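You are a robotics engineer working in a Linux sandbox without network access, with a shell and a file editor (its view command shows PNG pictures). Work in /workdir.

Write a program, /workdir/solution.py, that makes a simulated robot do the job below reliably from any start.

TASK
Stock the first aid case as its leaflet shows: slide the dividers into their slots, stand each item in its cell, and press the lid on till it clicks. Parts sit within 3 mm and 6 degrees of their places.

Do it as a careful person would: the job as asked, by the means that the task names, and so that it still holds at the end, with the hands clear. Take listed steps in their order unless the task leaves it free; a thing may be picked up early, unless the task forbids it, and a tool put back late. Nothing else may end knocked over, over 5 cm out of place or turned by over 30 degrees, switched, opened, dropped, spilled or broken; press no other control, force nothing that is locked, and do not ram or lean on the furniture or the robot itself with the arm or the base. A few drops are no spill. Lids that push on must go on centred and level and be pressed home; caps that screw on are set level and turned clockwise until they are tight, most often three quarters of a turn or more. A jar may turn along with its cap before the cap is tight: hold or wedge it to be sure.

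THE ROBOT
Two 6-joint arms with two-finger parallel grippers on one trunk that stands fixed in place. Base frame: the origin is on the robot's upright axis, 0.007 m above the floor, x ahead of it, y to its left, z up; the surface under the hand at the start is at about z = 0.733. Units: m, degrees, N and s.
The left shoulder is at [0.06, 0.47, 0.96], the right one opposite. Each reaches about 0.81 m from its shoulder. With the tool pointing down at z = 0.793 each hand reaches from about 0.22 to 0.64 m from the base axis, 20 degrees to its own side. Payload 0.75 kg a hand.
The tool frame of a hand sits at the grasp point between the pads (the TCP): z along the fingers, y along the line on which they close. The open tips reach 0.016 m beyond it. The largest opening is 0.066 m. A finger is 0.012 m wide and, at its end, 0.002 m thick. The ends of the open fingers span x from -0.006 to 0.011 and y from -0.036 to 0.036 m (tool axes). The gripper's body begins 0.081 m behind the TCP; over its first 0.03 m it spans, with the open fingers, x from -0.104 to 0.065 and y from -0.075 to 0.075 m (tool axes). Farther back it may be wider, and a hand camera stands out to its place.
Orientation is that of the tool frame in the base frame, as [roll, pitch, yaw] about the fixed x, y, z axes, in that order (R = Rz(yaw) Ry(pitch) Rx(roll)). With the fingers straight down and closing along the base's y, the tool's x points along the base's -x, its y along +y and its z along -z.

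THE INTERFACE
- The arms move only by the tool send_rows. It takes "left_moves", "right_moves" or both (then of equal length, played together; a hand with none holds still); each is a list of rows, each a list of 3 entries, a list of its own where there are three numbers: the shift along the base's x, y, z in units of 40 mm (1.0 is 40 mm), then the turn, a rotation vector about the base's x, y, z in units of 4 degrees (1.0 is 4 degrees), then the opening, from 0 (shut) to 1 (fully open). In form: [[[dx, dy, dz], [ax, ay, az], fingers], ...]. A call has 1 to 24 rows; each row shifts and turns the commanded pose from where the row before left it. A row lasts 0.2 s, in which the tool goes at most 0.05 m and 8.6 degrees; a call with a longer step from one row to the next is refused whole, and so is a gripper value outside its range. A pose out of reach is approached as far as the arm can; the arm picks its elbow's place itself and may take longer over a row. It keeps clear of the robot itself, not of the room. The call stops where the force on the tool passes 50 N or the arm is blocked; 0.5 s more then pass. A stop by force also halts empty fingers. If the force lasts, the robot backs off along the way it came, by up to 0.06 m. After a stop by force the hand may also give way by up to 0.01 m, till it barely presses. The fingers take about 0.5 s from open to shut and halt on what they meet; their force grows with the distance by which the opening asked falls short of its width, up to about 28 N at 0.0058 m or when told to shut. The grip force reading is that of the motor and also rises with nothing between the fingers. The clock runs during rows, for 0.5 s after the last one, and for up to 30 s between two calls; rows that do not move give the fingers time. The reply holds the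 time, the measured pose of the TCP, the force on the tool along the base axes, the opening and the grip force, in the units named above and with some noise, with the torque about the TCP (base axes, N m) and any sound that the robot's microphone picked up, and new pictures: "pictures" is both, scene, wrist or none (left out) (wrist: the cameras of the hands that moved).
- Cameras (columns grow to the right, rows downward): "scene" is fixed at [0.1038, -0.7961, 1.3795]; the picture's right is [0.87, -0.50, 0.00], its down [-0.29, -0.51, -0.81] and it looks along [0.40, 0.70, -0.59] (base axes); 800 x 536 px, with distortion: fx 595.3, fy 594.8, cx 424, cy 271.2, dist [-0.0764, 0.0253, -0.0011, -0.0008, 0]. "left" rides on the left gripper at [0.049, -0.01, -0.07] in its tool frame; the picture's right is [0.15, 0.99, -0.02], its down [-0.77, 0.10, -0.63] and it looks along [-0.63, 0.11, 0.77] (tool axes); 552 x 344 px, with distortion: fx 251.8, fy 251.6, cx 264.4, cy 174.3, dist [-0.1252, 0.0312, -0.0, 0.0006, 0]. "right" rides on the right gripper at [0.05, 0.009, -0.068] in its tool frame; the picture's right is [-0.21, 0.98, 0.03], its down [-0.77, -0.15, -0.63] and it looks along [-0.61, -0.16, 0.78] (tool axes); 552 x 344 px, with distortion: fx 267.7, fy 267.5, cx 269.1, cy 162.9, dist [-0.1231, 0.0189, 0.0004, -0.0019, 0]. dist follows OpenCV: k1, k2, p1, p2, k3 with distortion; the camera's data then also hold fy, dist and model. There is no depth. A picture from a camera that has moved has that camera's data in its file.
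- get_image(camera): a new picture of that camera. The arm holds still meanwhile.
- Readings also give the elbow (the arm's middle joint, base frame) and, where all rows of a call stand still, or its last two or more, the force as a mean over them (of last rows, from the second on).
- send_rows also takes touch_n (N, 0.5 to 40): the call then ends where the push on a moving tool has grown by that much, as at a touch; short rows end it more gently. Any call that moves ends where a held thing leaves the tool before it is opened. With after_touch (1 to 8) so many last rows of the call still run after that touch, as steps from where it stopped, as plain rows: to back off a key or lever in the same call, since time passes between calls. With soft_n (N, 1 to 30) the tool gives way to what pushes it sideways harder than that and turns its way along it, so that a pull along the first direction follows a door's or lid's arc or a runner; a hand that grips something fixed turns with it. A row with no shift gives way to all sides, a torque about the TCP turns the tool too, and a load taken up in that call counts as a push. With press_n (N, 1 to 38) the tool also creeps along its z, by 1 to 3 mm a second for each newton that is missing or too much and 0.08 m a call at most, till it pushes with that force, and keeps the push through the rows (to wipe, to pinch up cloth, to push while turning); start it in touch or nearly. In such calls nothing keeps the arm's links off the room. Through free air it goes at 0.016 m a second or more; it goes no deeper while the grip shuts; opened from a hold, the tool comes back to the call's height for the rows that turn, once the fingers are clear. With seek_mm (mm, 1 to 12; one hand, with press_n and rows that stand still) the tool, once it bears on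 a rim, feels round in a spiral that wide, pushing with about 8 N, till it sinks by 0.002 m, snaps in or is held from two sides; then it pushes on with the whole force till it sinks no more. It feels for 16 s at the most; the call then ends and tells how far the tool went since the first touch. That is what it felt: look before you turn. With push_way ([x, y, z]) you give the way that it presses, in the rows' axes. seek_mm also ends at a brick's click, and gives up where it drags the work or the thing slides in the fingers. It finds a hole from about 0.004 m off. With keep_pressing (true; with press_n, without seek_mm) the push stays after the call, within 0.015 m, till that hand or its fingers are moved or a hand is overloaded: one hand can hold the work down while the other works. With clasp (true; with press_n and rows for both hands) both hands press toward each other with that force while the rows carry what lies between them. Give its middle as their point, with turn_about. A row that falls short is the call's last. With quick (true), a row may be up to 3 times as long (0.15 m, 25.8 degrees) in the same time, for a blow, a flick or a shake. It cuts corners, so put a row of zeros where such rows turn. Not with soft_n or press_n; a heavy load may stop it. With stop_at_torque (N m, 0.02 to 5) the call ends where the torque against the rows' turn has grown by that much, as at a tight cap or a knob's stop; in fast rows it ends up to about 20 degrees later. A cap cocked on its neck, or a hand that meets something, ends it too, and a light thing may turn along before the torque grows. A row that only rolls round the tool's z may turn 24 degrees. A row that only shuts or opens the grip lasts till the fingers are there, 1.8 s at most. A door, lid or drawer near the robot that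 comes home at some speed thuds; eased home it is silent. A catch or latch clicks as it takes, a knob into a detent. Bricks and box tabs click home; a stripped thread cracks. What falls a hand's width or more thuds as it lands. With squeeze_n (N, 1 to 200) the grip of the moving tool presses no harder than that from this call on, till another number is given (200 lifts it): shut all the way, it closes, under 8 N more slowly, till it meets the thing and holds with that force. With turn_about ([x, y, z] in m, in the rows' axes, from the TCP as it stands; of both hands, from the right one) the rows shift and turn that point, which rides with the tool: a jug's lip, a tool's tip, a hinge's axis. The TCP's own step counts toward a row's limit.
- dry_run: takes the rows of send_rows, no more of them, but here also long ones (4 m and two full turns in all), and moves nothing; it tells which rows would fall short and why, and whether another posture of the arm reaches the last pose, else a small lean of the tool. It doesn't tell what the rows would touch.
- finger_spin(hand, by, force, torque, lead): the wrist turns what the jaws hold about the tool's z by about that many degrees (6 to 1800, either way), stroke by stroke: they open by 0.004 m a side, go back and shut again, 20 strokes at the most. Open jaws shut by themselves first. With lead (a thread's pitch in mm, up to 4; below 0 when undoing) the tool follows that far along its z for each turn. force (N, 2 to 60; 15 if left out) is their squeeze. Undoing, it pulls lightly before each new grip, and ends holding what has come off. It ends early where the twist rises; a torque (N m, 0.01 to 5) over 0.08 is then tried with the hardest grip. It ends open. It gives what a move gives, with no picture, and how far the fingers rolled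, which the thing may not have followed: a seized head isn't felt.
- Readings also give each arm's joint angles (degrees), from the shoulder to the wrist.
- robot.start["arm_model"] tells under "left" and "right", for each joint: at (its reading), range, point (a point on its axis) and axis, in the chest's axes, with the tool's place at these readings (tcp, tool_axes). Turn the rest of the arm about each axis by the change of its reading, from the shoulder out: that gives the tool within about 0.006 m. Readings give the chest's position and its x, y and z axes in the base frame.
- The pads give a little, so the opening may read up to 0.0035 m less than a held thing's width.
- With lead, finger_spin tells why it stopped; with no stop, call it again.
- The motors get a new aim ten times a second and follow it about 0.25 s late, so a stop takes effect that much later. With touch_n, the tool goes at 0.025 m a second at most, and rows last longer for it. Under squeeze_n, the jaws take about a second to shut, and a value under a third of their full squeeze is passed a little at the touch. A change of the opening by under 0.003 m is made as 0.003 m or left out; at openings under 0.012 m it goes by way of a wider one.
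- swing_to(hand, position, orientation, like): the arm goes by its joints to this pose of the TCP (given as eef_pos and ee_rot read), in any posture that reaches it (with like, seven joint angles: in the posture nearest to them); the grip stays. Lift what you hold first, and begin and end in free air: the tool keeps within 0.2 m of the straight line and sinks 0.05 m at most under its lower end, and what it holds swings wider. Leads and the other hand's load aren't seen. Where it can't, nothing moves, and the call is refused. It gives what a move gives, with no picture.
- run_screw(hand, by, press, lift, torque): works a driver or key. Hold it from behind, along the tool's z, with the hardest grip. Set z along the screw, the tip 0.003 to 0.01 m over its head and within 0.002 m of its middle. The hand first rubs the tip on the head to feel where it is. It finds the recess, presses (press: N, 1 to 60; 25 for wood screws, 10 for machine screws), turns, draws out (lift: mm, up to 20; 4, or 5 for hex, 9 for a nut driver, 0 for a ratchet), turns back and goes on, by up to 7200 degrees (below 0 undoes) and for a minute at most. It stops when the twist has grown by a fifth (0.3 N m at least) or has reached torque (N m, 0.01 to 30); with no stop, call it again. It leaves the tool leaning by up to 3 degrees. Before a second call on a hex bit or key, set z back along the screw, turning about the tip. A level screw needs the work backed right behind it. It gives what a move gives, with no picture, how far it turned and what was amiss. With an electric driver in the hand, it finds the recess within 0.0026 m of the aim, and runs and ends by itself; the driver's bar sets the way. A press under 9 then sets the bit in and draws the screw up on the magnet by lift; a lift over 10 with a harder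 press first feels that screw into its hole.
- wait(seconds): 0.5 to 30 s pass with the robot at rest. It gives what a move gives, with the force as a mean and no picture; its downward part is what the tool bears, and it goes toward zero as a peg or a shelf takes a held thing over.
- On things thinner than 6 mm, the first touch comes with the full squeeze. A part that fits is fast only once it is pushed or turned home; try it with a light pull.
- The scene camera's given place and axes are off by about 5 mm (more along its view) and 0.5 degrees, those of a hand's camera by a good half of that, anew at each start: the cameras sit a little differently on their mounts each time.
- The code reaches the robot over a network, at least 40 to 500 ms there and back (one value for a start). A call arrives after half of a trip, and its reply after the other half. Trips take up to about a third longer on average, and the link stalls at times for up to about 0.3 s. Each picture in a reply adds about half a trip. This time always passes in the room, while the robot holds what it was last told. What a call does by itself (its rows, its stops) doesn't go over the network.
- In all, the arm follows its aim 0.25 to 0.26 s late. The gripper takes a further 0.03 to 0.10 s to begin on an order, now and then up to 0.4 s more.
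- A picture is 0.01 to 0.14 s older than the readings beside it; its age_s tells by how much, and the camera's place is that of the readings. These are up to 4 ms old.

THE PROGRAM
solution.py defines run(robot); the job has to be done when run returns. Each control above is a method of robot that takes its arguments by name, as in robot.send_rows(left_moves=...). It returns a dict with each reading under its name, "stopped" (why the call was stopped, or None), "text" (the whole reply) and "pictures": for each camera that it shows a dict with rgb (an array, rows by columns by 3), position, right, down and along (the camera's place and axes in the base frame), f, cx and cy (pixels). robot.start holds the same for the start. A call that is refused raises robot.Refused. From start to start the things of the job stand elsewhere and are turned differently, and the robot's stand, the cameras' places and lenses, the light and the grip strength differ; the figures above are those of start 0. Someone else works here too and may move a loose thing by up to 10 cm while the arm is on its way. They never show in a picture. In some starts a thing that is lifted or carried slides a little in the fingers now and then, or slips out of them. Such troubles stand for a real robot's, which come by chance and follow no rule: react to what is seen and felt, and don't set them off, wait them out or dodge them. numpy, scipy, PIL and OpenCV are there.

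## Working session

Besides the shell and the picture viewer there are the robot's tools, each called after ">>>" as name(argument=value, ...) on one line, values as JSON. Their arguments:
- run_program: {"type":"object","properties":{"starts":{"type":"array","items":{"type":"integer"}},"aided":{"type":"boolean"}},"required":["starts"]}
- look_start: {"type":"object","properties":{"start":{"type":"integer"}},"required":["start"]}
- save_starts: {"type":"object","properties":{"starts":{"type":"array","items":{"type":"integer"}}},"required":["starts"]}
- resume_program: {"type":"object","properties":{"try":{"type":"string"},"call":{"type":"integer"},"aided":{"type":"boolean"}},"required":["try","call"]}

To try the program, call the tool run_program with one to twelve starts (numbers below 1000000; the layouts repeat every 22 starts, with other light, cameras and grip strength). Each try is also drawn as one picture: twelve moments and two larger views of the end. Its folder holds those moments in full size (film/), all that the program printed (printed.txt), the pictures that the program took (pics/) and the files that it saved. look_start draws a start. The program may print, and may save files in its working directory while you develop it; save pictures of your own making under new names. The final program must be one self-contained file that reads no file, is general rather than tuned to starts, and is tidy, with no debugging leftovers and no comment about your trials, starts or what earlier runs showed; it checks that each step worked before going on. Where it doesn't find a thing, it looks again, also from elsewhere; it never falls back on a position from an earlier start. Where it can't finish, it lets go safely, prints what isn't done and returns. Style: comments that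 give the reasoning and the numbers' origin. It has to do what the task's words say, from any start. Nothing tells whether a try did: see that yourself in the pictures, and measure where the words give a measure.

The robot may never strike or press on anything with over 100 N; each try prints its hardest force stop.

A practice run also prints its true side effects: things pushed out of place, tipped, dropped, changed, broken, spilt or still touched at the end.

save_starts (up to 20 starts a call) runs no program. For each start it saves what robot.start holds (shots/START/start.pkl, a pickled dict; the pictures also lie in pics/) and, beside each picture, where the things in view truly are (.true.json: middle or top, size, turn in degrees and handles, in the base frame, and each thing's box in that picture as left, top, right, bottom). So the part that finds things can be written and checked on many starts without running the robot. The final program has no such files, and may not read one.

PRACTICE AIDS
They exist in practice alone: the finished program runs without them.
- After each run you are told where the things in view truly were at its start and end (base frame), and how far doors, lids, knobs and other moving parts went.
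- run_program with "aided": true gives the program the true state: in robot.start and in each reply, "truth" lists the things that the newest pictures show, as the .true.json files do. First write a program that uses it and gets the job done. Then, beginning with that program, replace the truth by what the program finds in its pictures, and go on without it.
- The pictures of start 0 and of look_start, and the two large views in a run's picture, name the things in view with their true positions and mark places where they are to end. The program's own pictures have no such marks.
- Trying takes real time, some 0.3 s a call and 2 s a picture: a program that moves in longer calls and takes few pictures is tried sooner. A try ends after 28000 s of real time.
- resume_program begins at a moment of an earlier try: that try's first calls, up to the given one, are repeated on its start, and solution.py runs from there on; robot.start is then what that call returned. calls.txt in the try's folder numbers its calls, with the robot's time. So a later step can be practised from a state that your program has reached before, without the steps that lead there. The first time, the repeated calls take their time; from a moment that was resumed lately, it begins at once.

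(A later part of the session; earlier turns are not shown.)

View /workdir/v/sc0.png

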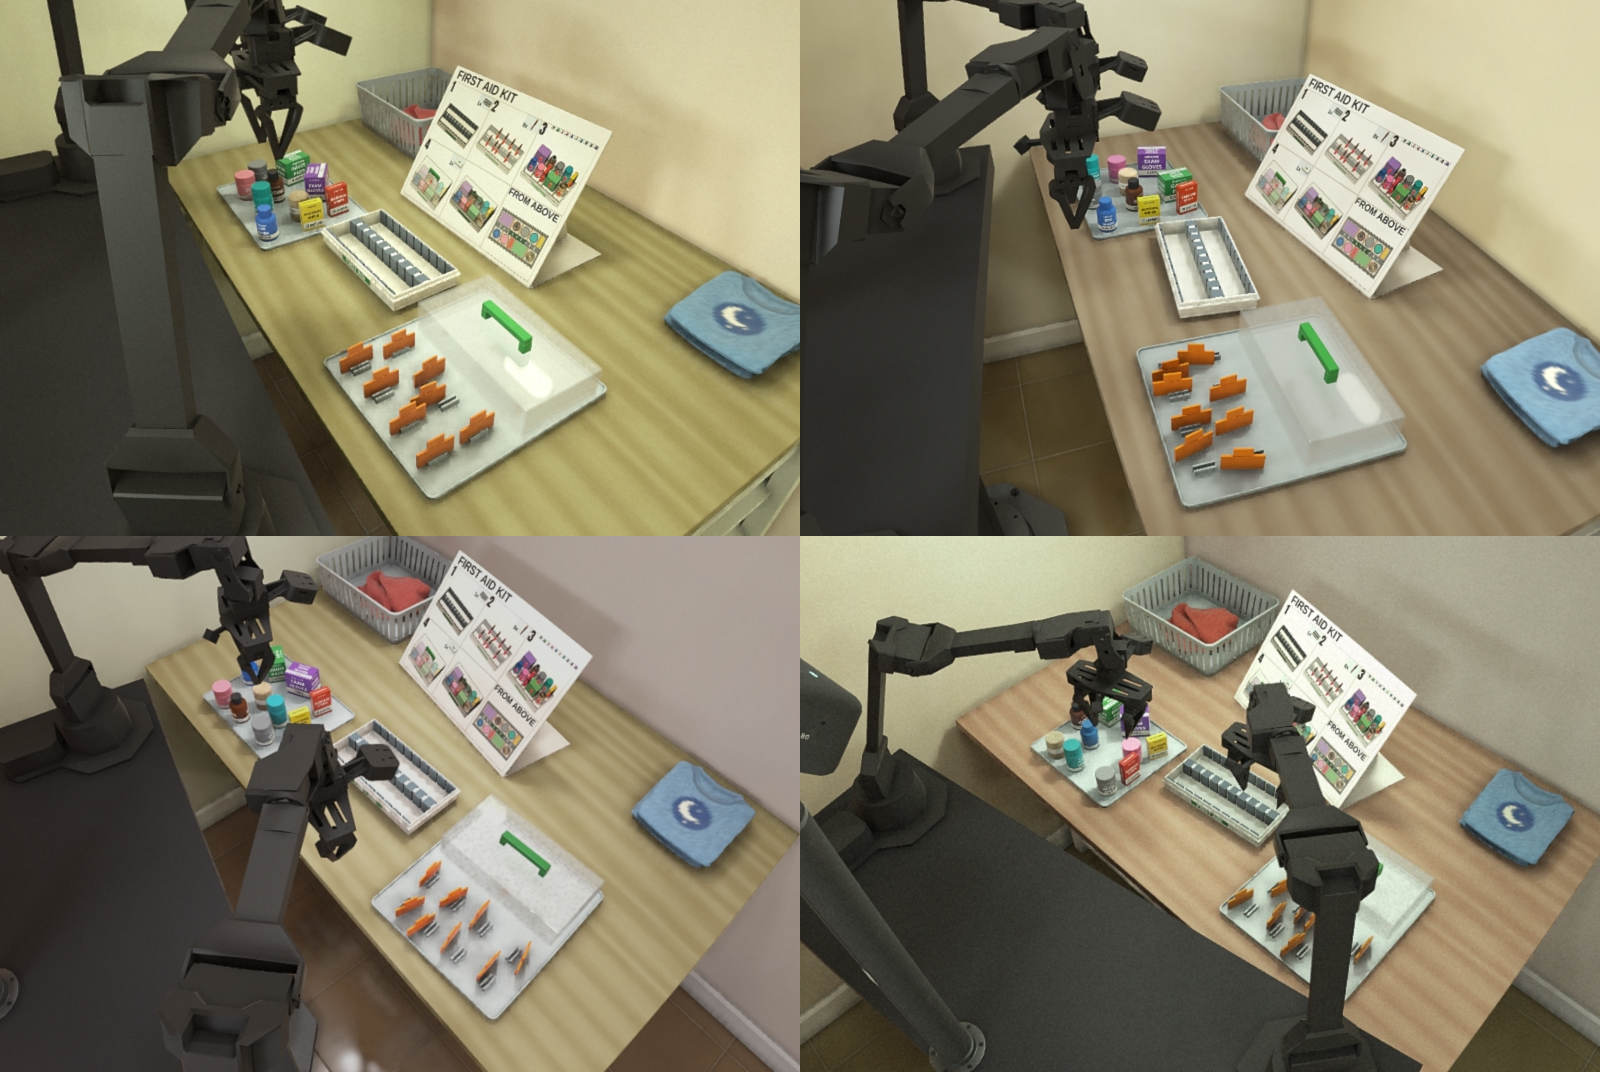

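View /workdir/v/leaf0.png

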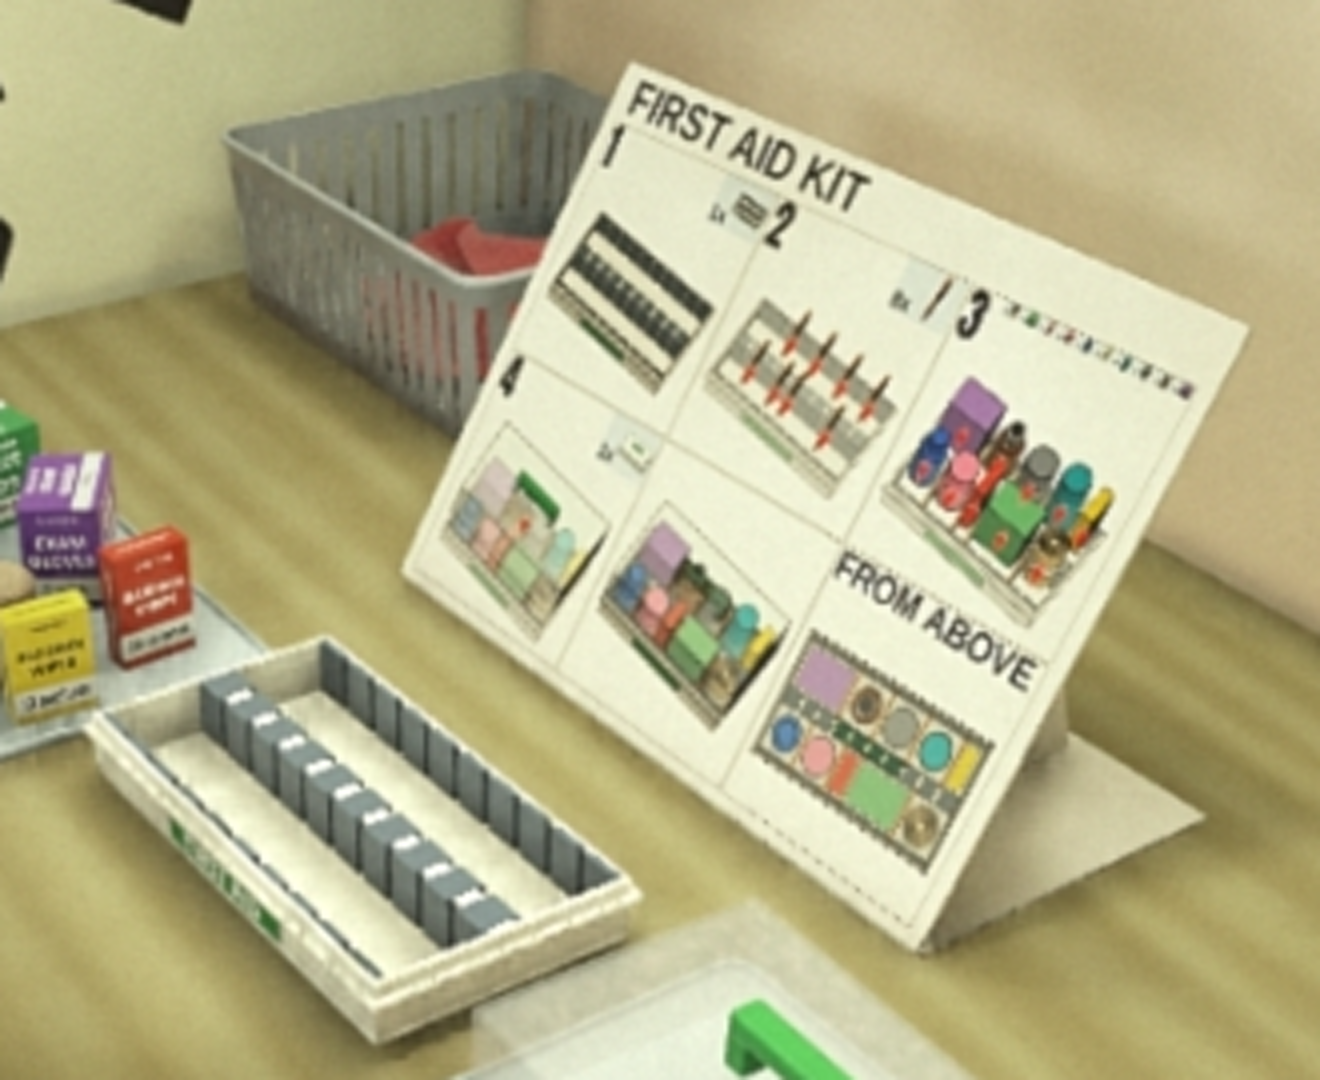

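View /workdir/v/sc1.png

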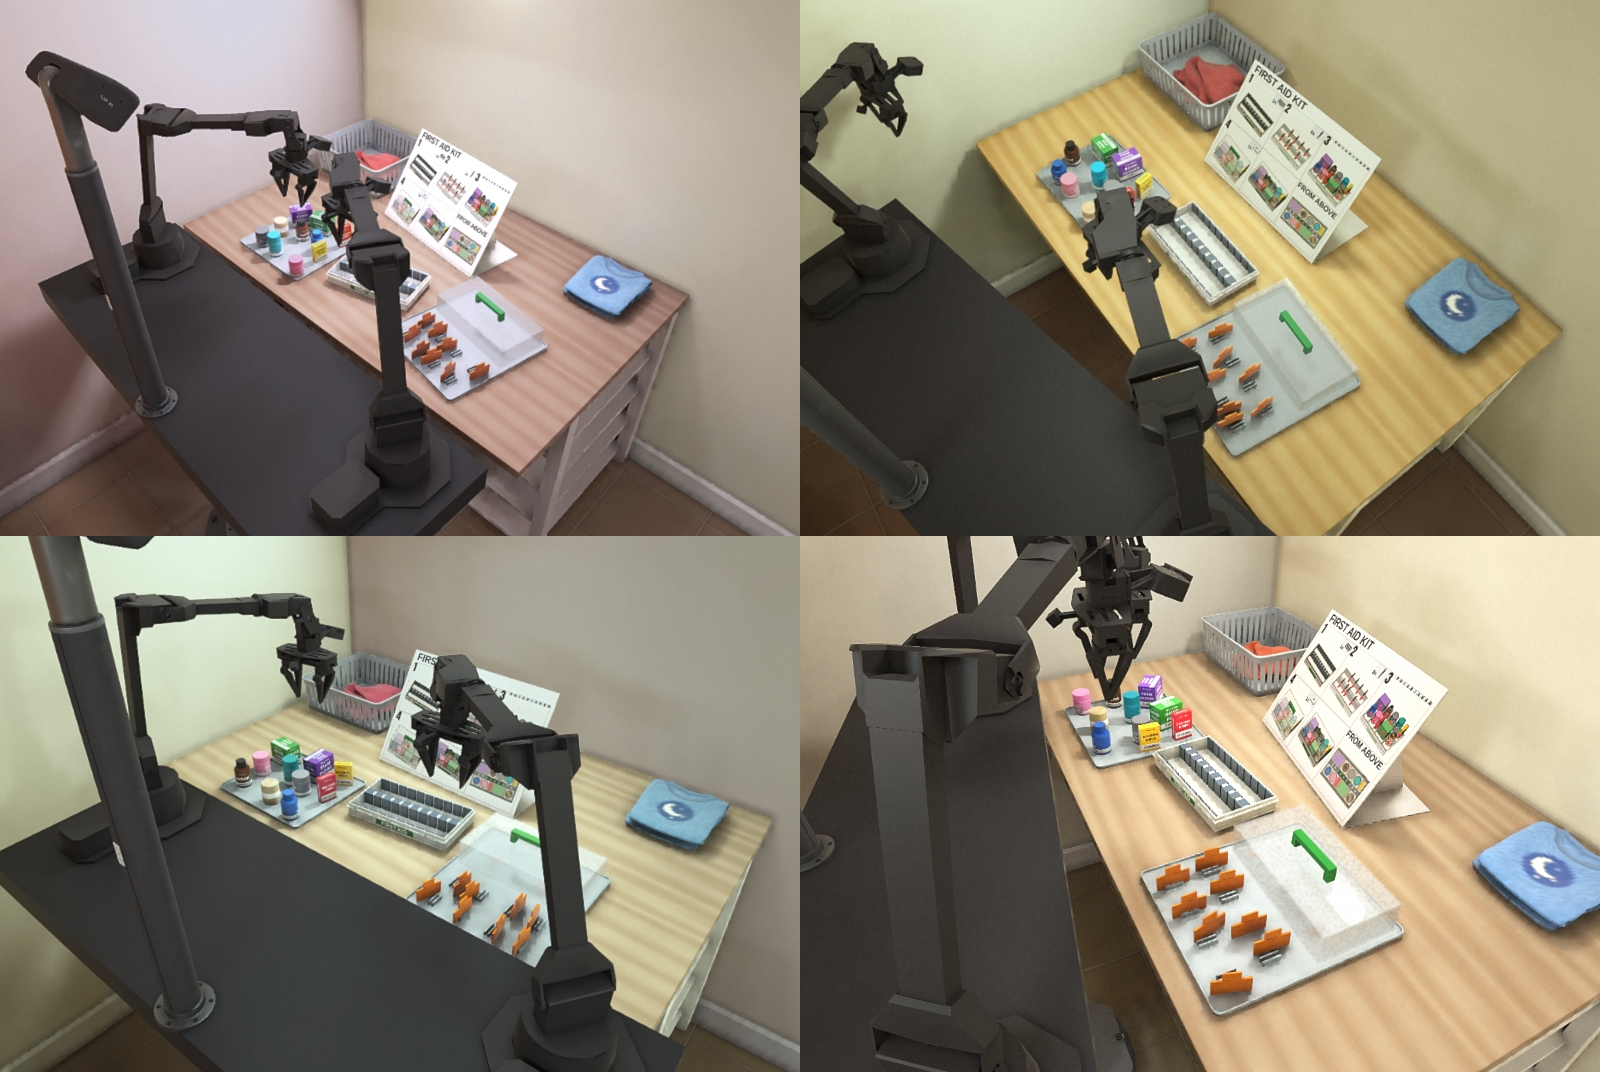

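View /workdir/v/sc2.png

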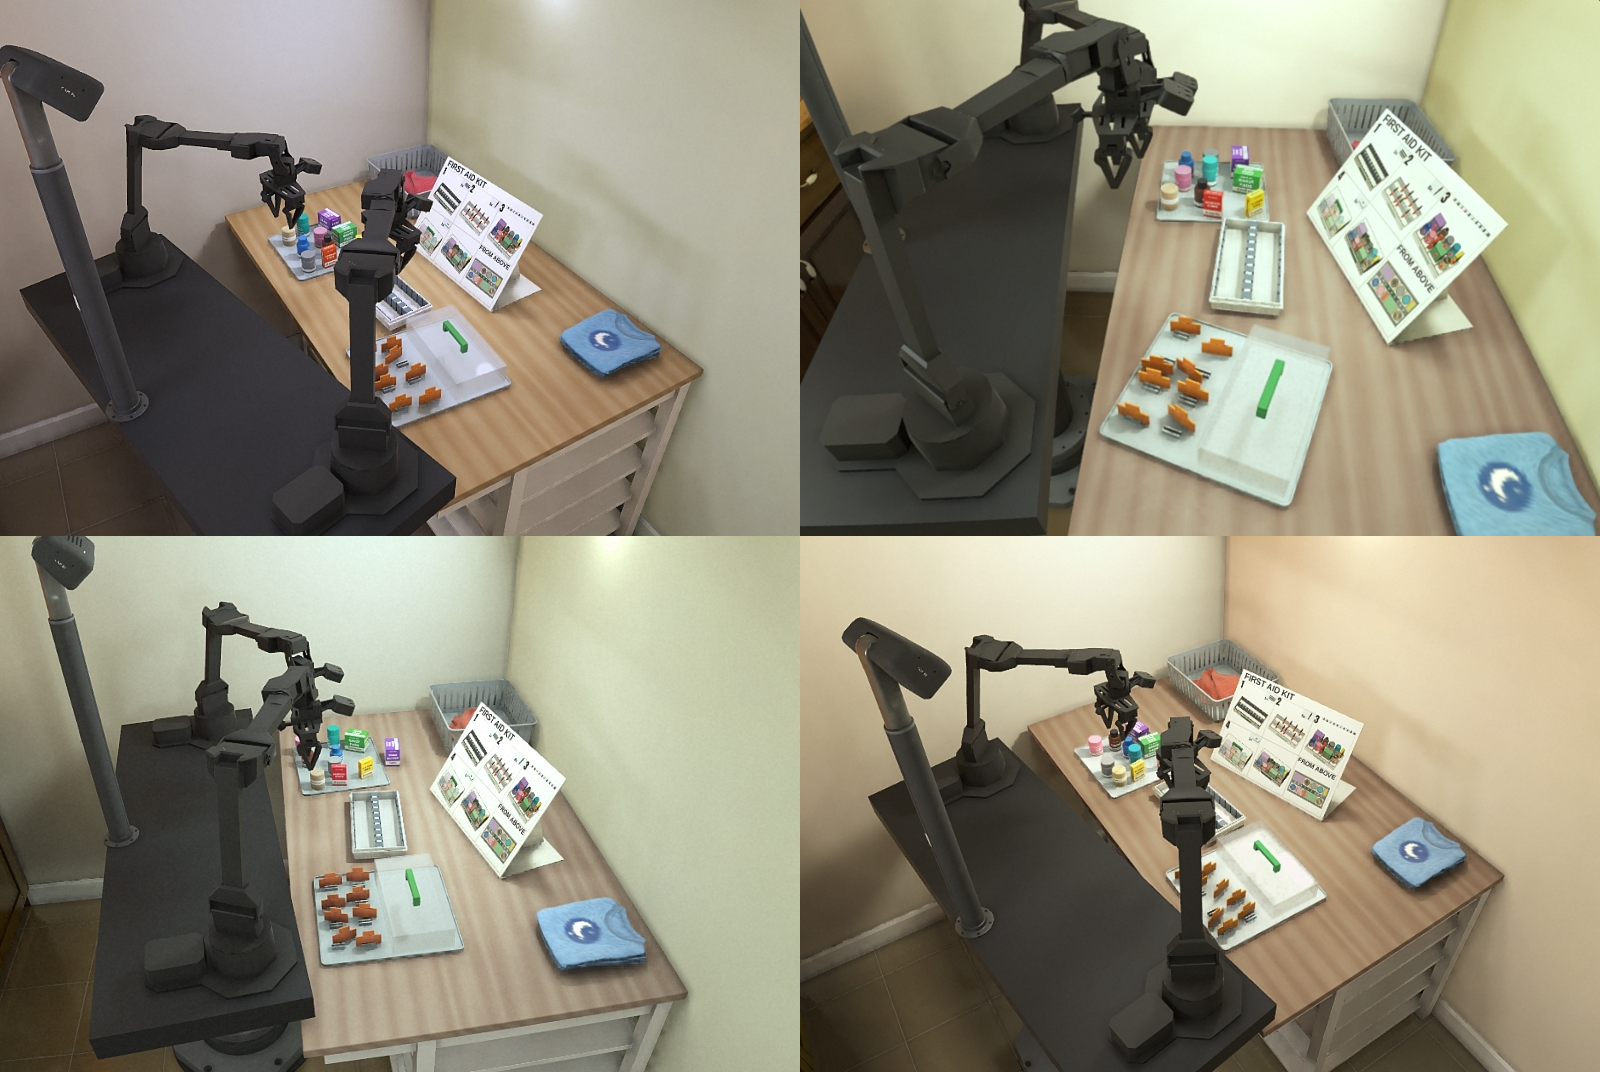

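```bash
cd /workdir; cat > tr.py <<'E'
import json,sys,glob,pickle
import numpy as np
def things(i):
    out=[]
    for c in ('scene','left','right'):
        for t in json.load(open(f'shots/{i}/pics/000_{c}.true.json'))['things']:
            if not any(o['name']==t['name'] and o['centre']==t['centre'] for o in out): out.append(t)
    return out
if __name__=='__main__':
    from collections import defaultdict
    d=defaultdict(list)
    for i in range(40):
        for t in things(i): d[t['name']].append((i,t))
    for n,l in d.items():
        c=np.array([t['centre'] for i,t in l]); 
        print(n,len(l),'c',c.min(0),c.max(0))
        s=np.array([t['size'] for i,t in l if 'size' in t])
        if len(s): print('    size',s.min(0),s.max(0),'tilt',max(t.get('tilt',0) for i,t in l), 'yaw',[int(t['yaw']) for i,t in l if 'yaw' in t][:40])
        print('    keys',set(k for i,t in l for k in t))
    for i in range(40):
        s=pickle.load(open(f'shots/{i}/start.pkl','rb'))
        c=[t for t in things(i) if t['name']=='first aid case']
        print(i,s['pictures']['scene']['position'],s['pictures']['scene']['f'],s['left_eef_pos'],s['left_ee_rot'],s['right_eef_pos'],s['right_ee_rot'],c and (c[0]['centre'],c[0].get('size'),c[0].get('yaw')))
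E
python3 tr.py
```

```text
first aid case 40 c [ 0.452 -0.07   0.751] [0.589 0.231 0.768]
    size [0.264 0.142 0.036] [0.264 0.142 0.036] tilt 0 yaw [-85, -92, -77, -96, -75, -103, -85, -78, -99, -104, -101, -94, -82, -68, -120, -84, -80, -96, -62, -103, -103, -90, -85, -92, -77, -96, -75, -103, -85, -78, -99, -104, -101, -94, -82, -68, -120, -84, -80, -96]
    keys {'box', 'size', 'centre', 'foot_top_z', 'yaw', 'name', 'tilt'}
case divider 320 c [ 0.268 -0.429  0.759] [ 0.574 -0.004  0.776]
    size [0.003 0.057 0.044] [0.003 0.057 0.044] tilt 0 yaw [-82, 93, 95, -87, 95, 99, 91, 95, 96, 86, 91, 107, 76, 96, 99, 77, 89, 95, 114, 108, -72, 90, 112, 122, -114, 84, 72, 90, 64, 86, 82, 84, 87, -96, 71, 96, 80, 74, 68, 76]
    keys {'box', 'size', 'centre', 'foot_top_z', 'yaw', 'name', 'tilt'}
eye wash bottle 40 c [0.24  0.208 0.77 ] [0.539 0.567 0.787]
    size [0.04  0.04  0.068] [0.04  0.04  0.068] tilt 0 yaw [-135, 93, 116, 137, 102, 34, 130, 8, -68, 55, 128, -111, -127, -136, 51, -23, 136, -100, -23, -37, -174, -25, -135, 93, 116, 137, 102, 34, 130, 8, -68, 55, 128, -111, -126, -136, 51, -23, 136, -100]
    keys {'box', 'size', 'centre', 'foot_top_z', 'yaw', 'name', 'tilt'}
burn gel jar 40 c [0.256 0.217 0.764] [0.572 0.57  0.781]
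    size [0.042 0.042 0.056] [0.042 0.042 0.056] tilt 0 yaw [94, 8, 116, 123, 106, -78, 97, 50, -15, -148, 68, -96, 114, -137, 124, 2, -120, 105, -1, -74, -12, 57, 94, 8, 116, 123, 106, -78, 97, 50, -15, -148, 68, -96, 114, -137, 124, 2, -120, 105]
    keys {'box', 'size', 'centre', 'foot_top_z', 'yaw', 'name', 'tilt'}
bandage strip box 40 c [0.366 0.123 0.769] [0.59  0.398 0.786]
    size [0.017 0.044 0.066] [0.017 0.044 0.066] tilt 0 yaw [-83, 110, -88, -98, 86, 81, 78, 105, 82, 70, 74, 75, -102, 104, -92, 98, -18, 94, 46, 82, 91, -82, -83, 110, -88, -98, 86, 81, 78, 105, 82, 70, 74, 75, -102, 104, -92, 98, -18, 94]
    keys {'box', 'size', 'centre', 'foot_top_z', 'yaw', 'name', 'tilt'}
gauze pad box 40 c [0.397 0.223 0.765] [0.662 0.563 0.782]
    size [0.066 0.044 0.058] [0.066 0.044 0.058] tilt 0 yaw [-165, -169, -104, -8, -75, 77, -95, -157, 174, 157, -32, 169, 144, 8, 169, 78, 99, -28, -106, 62, 42, -135, -165, -169, -104, -8, -75, 77, -95, -157, 174, 157, -32, 169, 144, 8, 169, 78, 99, -28]
    keys {'box', 'size', 'centre', 'foot_top_z', 'yaw', 'name', 'tilt'}
elastic bandage 40 c [0.263 0.17  0.764] [0.516 0.519 0.781]
    keys {'box', 'centre', 'top_z', 'name', 'corners'}
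exam glove box 40 c [0.417 0.273 0.765] [0.663 0.604 0.784]
    size [0.066 0.044 0.062] [0.066 0.044 0.062] tilt 0 yaw [62, 168, -51, -51, 155, -18, -177, 61, 89, 82, 78, -88, 102, 95, -135, -68, -168, -135, 110, -21, -93, -152, 62, 168, -51, -51, 155, -18, -177, 61, 89, 82, 78, -88, 102, 95, -135, -68, -168, -135]
    keys {'box', 'size', 'centre', 'foot_top_z', 'yaw', 'name', 'tilt'}
iodine bottle 40 c [0.298 0.172 0.771] [0.594 0.578 0.788]
    size [0.039 0.039 0.07 ] [0.039 0.039 0.07 ] tilt 0 yaw [-101, 132, 177, 93, 89, -174, -128, -106, -50, -43, -131, -114, 38, 101, -27, 68, 55, 49, -82, -35, -175, -86, -101, 132, 177, 93, 89, -174, -128, -106, -50, -43, -131, -114, 38, 101, -27, 68, 55, 49]
    keys {'box', 'size', 'centre', 'foot_top_z', 'yaw', 'name', 'tilt'}
0 [ 0.1038 -0.7961  1.3795] 595.3 [0.3641, 0.203, 1.0282] [179.4, -0.9, 179.9] [0.2761, -0.0826, 1.0696] [-179.2, -0.4, -179.7] ([0.492, 0.014, 0.751], [0.264, 0.142, 0.036], -85.0)
1 [ 0.3367 -0.7367  1.4121] 586.0 [0.3734, 0.1856, 1.0074] [179.3, -0.8, 179.8] [0.3445, -0.0714, 1.0292] [-179.1, -0.7, -179.7] ([0.57, 0.122, 0.762], [0.264, 0.142, 0.036], -92.0)
2 [ 0.2226 -0.4607  1.6388] 540.4 [0.3517, 0.2257, 1.0766] [179.4, -0.7, 179.8] [0.3472, -0.0556, 0.9688] [-179.1, -0.6, -179.7] ([0.566, 0.146, 0.768], [0.264, 0.142, 0.036], -77.0)
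3 [-0.284  -0.5296  1.8624] 687.7 [0.3382, 0.1014, 1.0359] [179.1, -0.5, 179.8] [0.3754, -0.1811, 1.0083] [-179.4, -0.6, -179.8] ([0.529, -0.022, 0.752], [0.264, 0.142, 0.036], -96.0)
4 [-0.5002 -1.0366  1.9257] 660.8 [0.3147, 0.1591, 1.0593] [179.3, -0.7, 179.8] [0.2756, -0.0845, 1.0573] [-179.2, -0.4, -179.7] ([0.492, 0.048, 0.764], [0.264, 0.142, 0.036], -75.0)
5 [-0.1197 -0.6166  2.0199] 662.5 [0.2603, 0.6429, 0.9958] [-179.2, -0.9, 180.0] [0.2682, -0.1065, 1.0736] [-179.2, -0.5, -179.8] ([0.589, -0.019, 0.76], [0.264, 0.142, 0.036], -103.0)
6 [-0.492  -0.6372  1.6047] 647.8 [0.4355, 0.3684, 1.0021] [179.8, -0.9, -180.0] [0.3452, -0.0683, 0.9949] [-179.3, -0.6, -179.7] ([0.481, 0.113, 0.76], [0.264, 0.142, 0.036], -85.0)
7 [ 0.2029 -0.7359  1.3839] 539.7 [0.3606, 0.2097, 1.0179] [179.5, -0.7, 179.9] [0.2797, -0.0693, 1.0819] [-179.1, -0.5, -179.7] ([0.487, 0.11, 0.757], [0.264, 0.142, 0.036], -78.0)
8 [-0.4558 -1.0967  1.878 ] 654.3 [0.3237, 0.1411, 1.034] [179.4, -0.6, 179.9] [0.3583, -0.2139, 1.0596] [-179.4, -0.7, -179.9] ([0.535, -0.004, 0.76], [0.264, 0.142, 0.036], -99.0)
9 [ 0.3471 -0.8795  1.5063] 533.3 [0.346, 0.0661, 0.9905] [179.2, -0.6, 179.7] [0.3081, -0.1727, 1.0784] [-179.3, -0.5, -179.8] ([0.557, -0.07, 0.765], [0.264, 0.142, 0.036], -104.0)
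10 [ 0.1005 -1.4357  1.8883] 680.9 [0.2751, 0.0874, 1.0544] [179.1, -0.4, 179.8] [0.2643, -0.1143, 1.0636] [-179.2, -0.6, -179.7] ([0.452, -0.003, 0.753], [0.264, 0.142, 0.036], -101.0)
11 [-0.4135 -1.0335  2.0773] 660.8 [0.3242, 0.1393, 1.0536] [179.2, -0.7, 179.8] [0.3298, -0.1237, 1.0086] [-179.3, -0.6, -179.8] ([0.499, 0.023, 0.761], [0.264, 0.142, 0.036], -94.0)
12 [ 0.1911 -0.4997  1.6639] 530.9 [0.3435, 0.2373, 1.0394] [179.4, -0.7, 179.9] [0.3511, -0.0196, 0.9685] [-179.2, -0.5, -179.7] ([0.533, 0.135, 0.767], [0.264, 0.142, 0.036], -82.0)
13 [ 0.1924 -0.4536  1.6375] 617.7 [0.3618, 0.2833, 1.0854] [179.6, -0.7, 179.9] [0.35, -0.0368, 0.959] [-179.2, -0.5, -179.8] ([0.492, 0.231, 0.758], [0.264, 0.142, 0.036], -68.0)
14 [-0.2661 -0.7204  1.7176] 674.1 [0.3012, 0.1858, 1.0772] [179.3, -0.5, 179.9] [0.3412, -0.0873, 1.0275] [-179.1, -0.6, -179.8] ([0.557, 0.079, 0.761], [0.264, 0.142, 0.036], -120.0)
15 [0.232  0.6428 1.7204] 430.1 [0.3807, 0.2783, 1.0731] [179.7, -0.8, 179.8] [0.2864, -0.0299, 1.039] [-179.1, -0.5, -179.7] ([0.506, 0.132, 0.765], [0.264, 0.142, 0.036], -84.0)
16 [ 0.5469 -0.6368  1.6168] 503.2 [0.2606, 0.1251, 1.0786] [179.3, -0.6, 179.9] [0.2801, -0.0639, 0.9537] [-179.1, -0.4, -179.7] ([0.459, 0.116, 0.752], [0.264, 0.142, 0.036], -80.0)
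17 [0.528  0.5667 1.6831] 470.1 [0.378, 0.1759, 0.9841] [179.3, -0.7, 179.8] [0.3652, -0.2027, 1.0357] [-179.5, -0.6, -179.6] ([0.539, -0.001, 0.753], [0.264, 0.142, 0.036], -96.0)
18 [-0.3279 -0.988   2.0933] 687.7 [0.343, 0.2387, 1.0362] [179.5, -0.7, 179.8] [0.3385, -0.0955, 0.9694] [-179.2, -0.5, -179.7] ([0.498, 0.106, 0.767], [0.264, 0.142, 0.036], -62.0)
19 [-0.4279 -1.1951  1.8725] 654.3 [0.2675, 0.1089, 1.0695] [179.2, -0.5, 179.8] [0.3751, -0.2398, 0.9867] [-179.5, -0.6, -179.7] ([0.494, 0.007, 0.752], [0.264, 0.142, 0.036], -103.0)
20 [-0.1856  0.598   1.9857] 680.9 [0.3342, 0.1111, 1.0225] [179.2, -0.7, 179.8] [0.3322, -0.1188, 1.0212] [-179.2, -0.5, -179.8] ([0.505, 0.036, 0.761], [0.264, 0.142, 0.036], -103.0)
21 [ 0.409  -0.4838  1.6766] 522.6 [0.3603, 0.4173, 1.041] [-180.0, -0.7, 179.9] [0.2872, 0.0126, 0.9877] [-179.1, -0.4, -179.8] ([0.478, 0.18, 0.764], [0.264, 0.142, 0.036], -90.0)
22 [ 0.0601 -0.8266  1.3017] 626.5 [0.3219, 0.1447, 1.0644] [179.3, -0.7, 179.8] [0.2616, -0.1226, 1.0841] [-179.3, -0.4, -179.8] ([0.492, 0.014, 0.751], [0.264, 0.142, 0.036], -85.0)
23 [ 0.3038 -0.6418  1.5404] 533.6 [0.3166, 0.1563, 1.0443] [179.2, -0.6, 179.8] [0.2841, -0.0466, 1.0599] [-179.1, -0.5, -179.7] ([0.57, 0.122, 0.762], [0.264, 0.142, 0.036], -92.0)
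24 [ 0.0281 -0.981   2.1452] 660.8 [0.3321, 0.2536, 1.0262] [179.6, -0.6, 179.9] [0.3374, -0.099, 1.007] [-179.3, -0.7, -179.7] ([0.566, 0.146, 0.768], [0.264, 0.142, 0.036], -77.0)
25 [-0.5519 -0.3589  1.679 ] 674.1 [0.2806, 0.0678, 1.0478] [179.1, -0.4, 179.8] [0.3118, -0.166, 1.0856] [-179.3, -0.3, -179.9] ([0.529, -0.023, 0.752], [0.264, 0.142, 0.036], -96.0)
26 [0.2146 0.5312 1.7264] 499.3 [0.3653, 0.2, 1.0028] [179.5, -0.8, 179.9] [0.3377, -0.1005, 1.0424] [-179.2, -0.6, -179.8] ([0.492, 0.048, 0.764], [0.264, 0.142, 0.036], -75.0)
27 [0.0809 0.6063 1.6059] 591.0 [0.3392, 0.0975, 1.0431] [179.2, -0.5, 179.7] [0.2644, -0.1159, 1.0879] [-179.2, -0.5, -179.8] ([0.589, -0.019, 0.76], [0.264, 0.142, 0.036], -103.0)
28 [0.1089 0.6311 1.7047] 488.8 [0.3395, 0.2429, 1.0405] [179.5, -0.7, 179.9] [0.3411, -0.0863, 0.9951] [-179.3, -0.6, -179.6] ([0.481, 0.113, 0.76], [0.264, 0.142, 0.036], -85.0)
29 [-0.1669 -1.0756  2.0548] 680.9 [0.2589, 0.1286, 1.0869] [179.2, -0.5, 179.8] [0.2752, -0.0869, 1.0596] [-179.1, -0.5, -179.7] ([0.486, 0.11, 0.757], [0.264, 0.142, 0.036], -78.0)
30 [0.1326 0.4912 1.7218] 587.3 [0.3238, 0.1398, 0.9984] [179.3, -0.6, 179.9] [0.3263, -0.1333, 0.9953] [-179.3, -0.5, -179.8] ([0.535, -0.004, 0.76], [0.264, 0.142, 0.036], -99.0)
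31 [0.2239 0.4788 1.6859] 519.4 [0.3333, 0.1158, 1.025] [179.2, -0.5, 179.8] [0.3681, -0.1965, 1.0397] [-179.3, -0.7, -179.8] ([0.557, -0.07, 0.765], [0.264, 0.142, 0.036], -104.0)
32 [ 0.0628 -0.7991  1.9673] 654.3 [0.2718, 0.0987, 1.0616] [179.1, -0.5, 179.8] [0.3195, -0.148, 1.0513] [-179.3, -0.6, -179.7] ([0.452, -0.003, 0.753], [0.264, 0.142, 0.036], -101.0)
33 [ 0.3055 -0.7774  1.5484] 579.5 [0.3802, 0.1701, 0.9866] [179.3, -0.8, 179.8] [0.2675, -0.108, 1.0764] [-179.2, -0.5, -179.7] ([0.499, 0.023, 0.761], [0.264, 0.142, 0.036], -94.0)
34 [-0.0801 -0.98    2.1797] 674.1 [0.3898, 0.3226, 0.9963] [179.6, -0.8, -180.0] [0.3515, -0.0158, 0.9687] [-179.2, -0.5, -179.7] ([0.533, 0.135, 0.767], [0.264, 0.142, 0.036], -82.0)
35 [-0.0353 -0.841   2.249 ] 654.3 [0.4502, 0.3794, 1.0057] [179.9, -0.9, 180.0] [0.2872, -0.0269, 1.0451] [-179.1, -0.5, -179.7] ([0.492, 0.231, 0.758], [0.264, 0.142, 0.036], -68.0)
36 [-0.0666 -0.2914  1.6792] 522.2 [0.3467, 0.2334, 1.0881] [179.4, -0.7, 179.9] [0.3395, -0.0938, 0.9995] [-179.2, -0.5, -179.8] ([0.557, 0.079, 0.761], [0.264, 0.142, 0.036], -120.0)
37 [-0.7122 -1.3301  2.1579] 680.9 [0.4009, 0.2317, 1.0119] [179.6, -0.8, 179.8] [0.3439, -0.0724, 0.9664] [-179.2, -0.5, -179.8] ([0.506, 0.132, 0.765], [0.264, 0.142, 0.036], -84.0)
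38 [ 0.5115 -0.7353  1.5091] 627.1 [0.4005, 0.2289, 1.0172] [179.5, -0.9, 179.9] [0.2824, -0.0552, 1.0443] [-179.1, -0.4, -179.7] ([0.459, 0.116, 0.752], [0.264, 0.142, 0.036], -80.0)
39 [0.2918 0.099  1.8694] 489.3 [0.39, 0.1462, 0.9762] [179.3, -0.7, 179.8] [0.327, -0.1317, 0.9844] [-179.3, -0.4, -179.8] ([0.539, -0.001, 0.753], [0.264, 0.142, 0.036], -96.0)
```

```bash
cd /workdir; python3 -c "
import cv2,numpy as np
ims=[cv2.resize(cv2.imread(f'shots/{i}/pics/000_scene.png'),None,fx=.66,fy=.66,interpolation=cv2.INTER_AREA) for i in [12,13,14,15,16,17,18,19,20,21,36,39]]
cv2.imwrite('v/sc3.png',np.vstack([np.hstack(ims[k*3:k*3+3]) for k in range(4)]))
"
cat > cam.py <<'E'
import numpy as np, cv2
def project(p,P):
    P=np.asarray(P,float); d=P-np.array(p['position'])
    x=d@np.array(p['right']); y=d@np.array(p['down']); z=d@np.array(p['along'])
    x=x/z;y=y/z;k1,k2,p1,p2,k3=p['dist'];r2=x*x+y*y
    s=1+k1*r2+k2*r2*r2+k3*r2**3
    xd=x*s+2*p1*x*y+p2*(r2+2*x*x); yd=y*s+p1*(r2+2*y*y)+2*p2*x*y
    return np.stack([xd*p['f']+p['cx'],yd*p['fy']+p['cy']],-1)
E
python3 -c "
import cv2,numpy as np,pickle
from cam import *; from tr import *
out=[]
for i in range(24):
    s=pickle.load(open(f'shots/{i}/start.pkl','rb')); p=s['pictures']['scene']
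    c=[t for t in things(i) if t['name']=='first aid case'][0]
    z=c['foot_top_z'][0]
    xs=np.arange(1.0,0.15,-0.003); ys=np.arange(0.7,-0.55,-0.003)
    X,Y=np.meshgrid(xs,ys,indexing='ij')
    uv=project(p,np.stack([X,Y,0*X+z+0.02],-1)).astype(np.float32)
    im=cv2.remap(p['rgb'][...,::-1],uv[...,0],uv[...,1],cv2.INTER_LINEAR)
    cv2.putText(im,str(i),(5,20),0,.7,(0,0,255),2)
    out.append(im)
cv2.imwrite('v/top.png',np.vstack([np.hstack(out[k*4:k*4+4]) for k in range(6)]))
"
```

```text
(no output)
```

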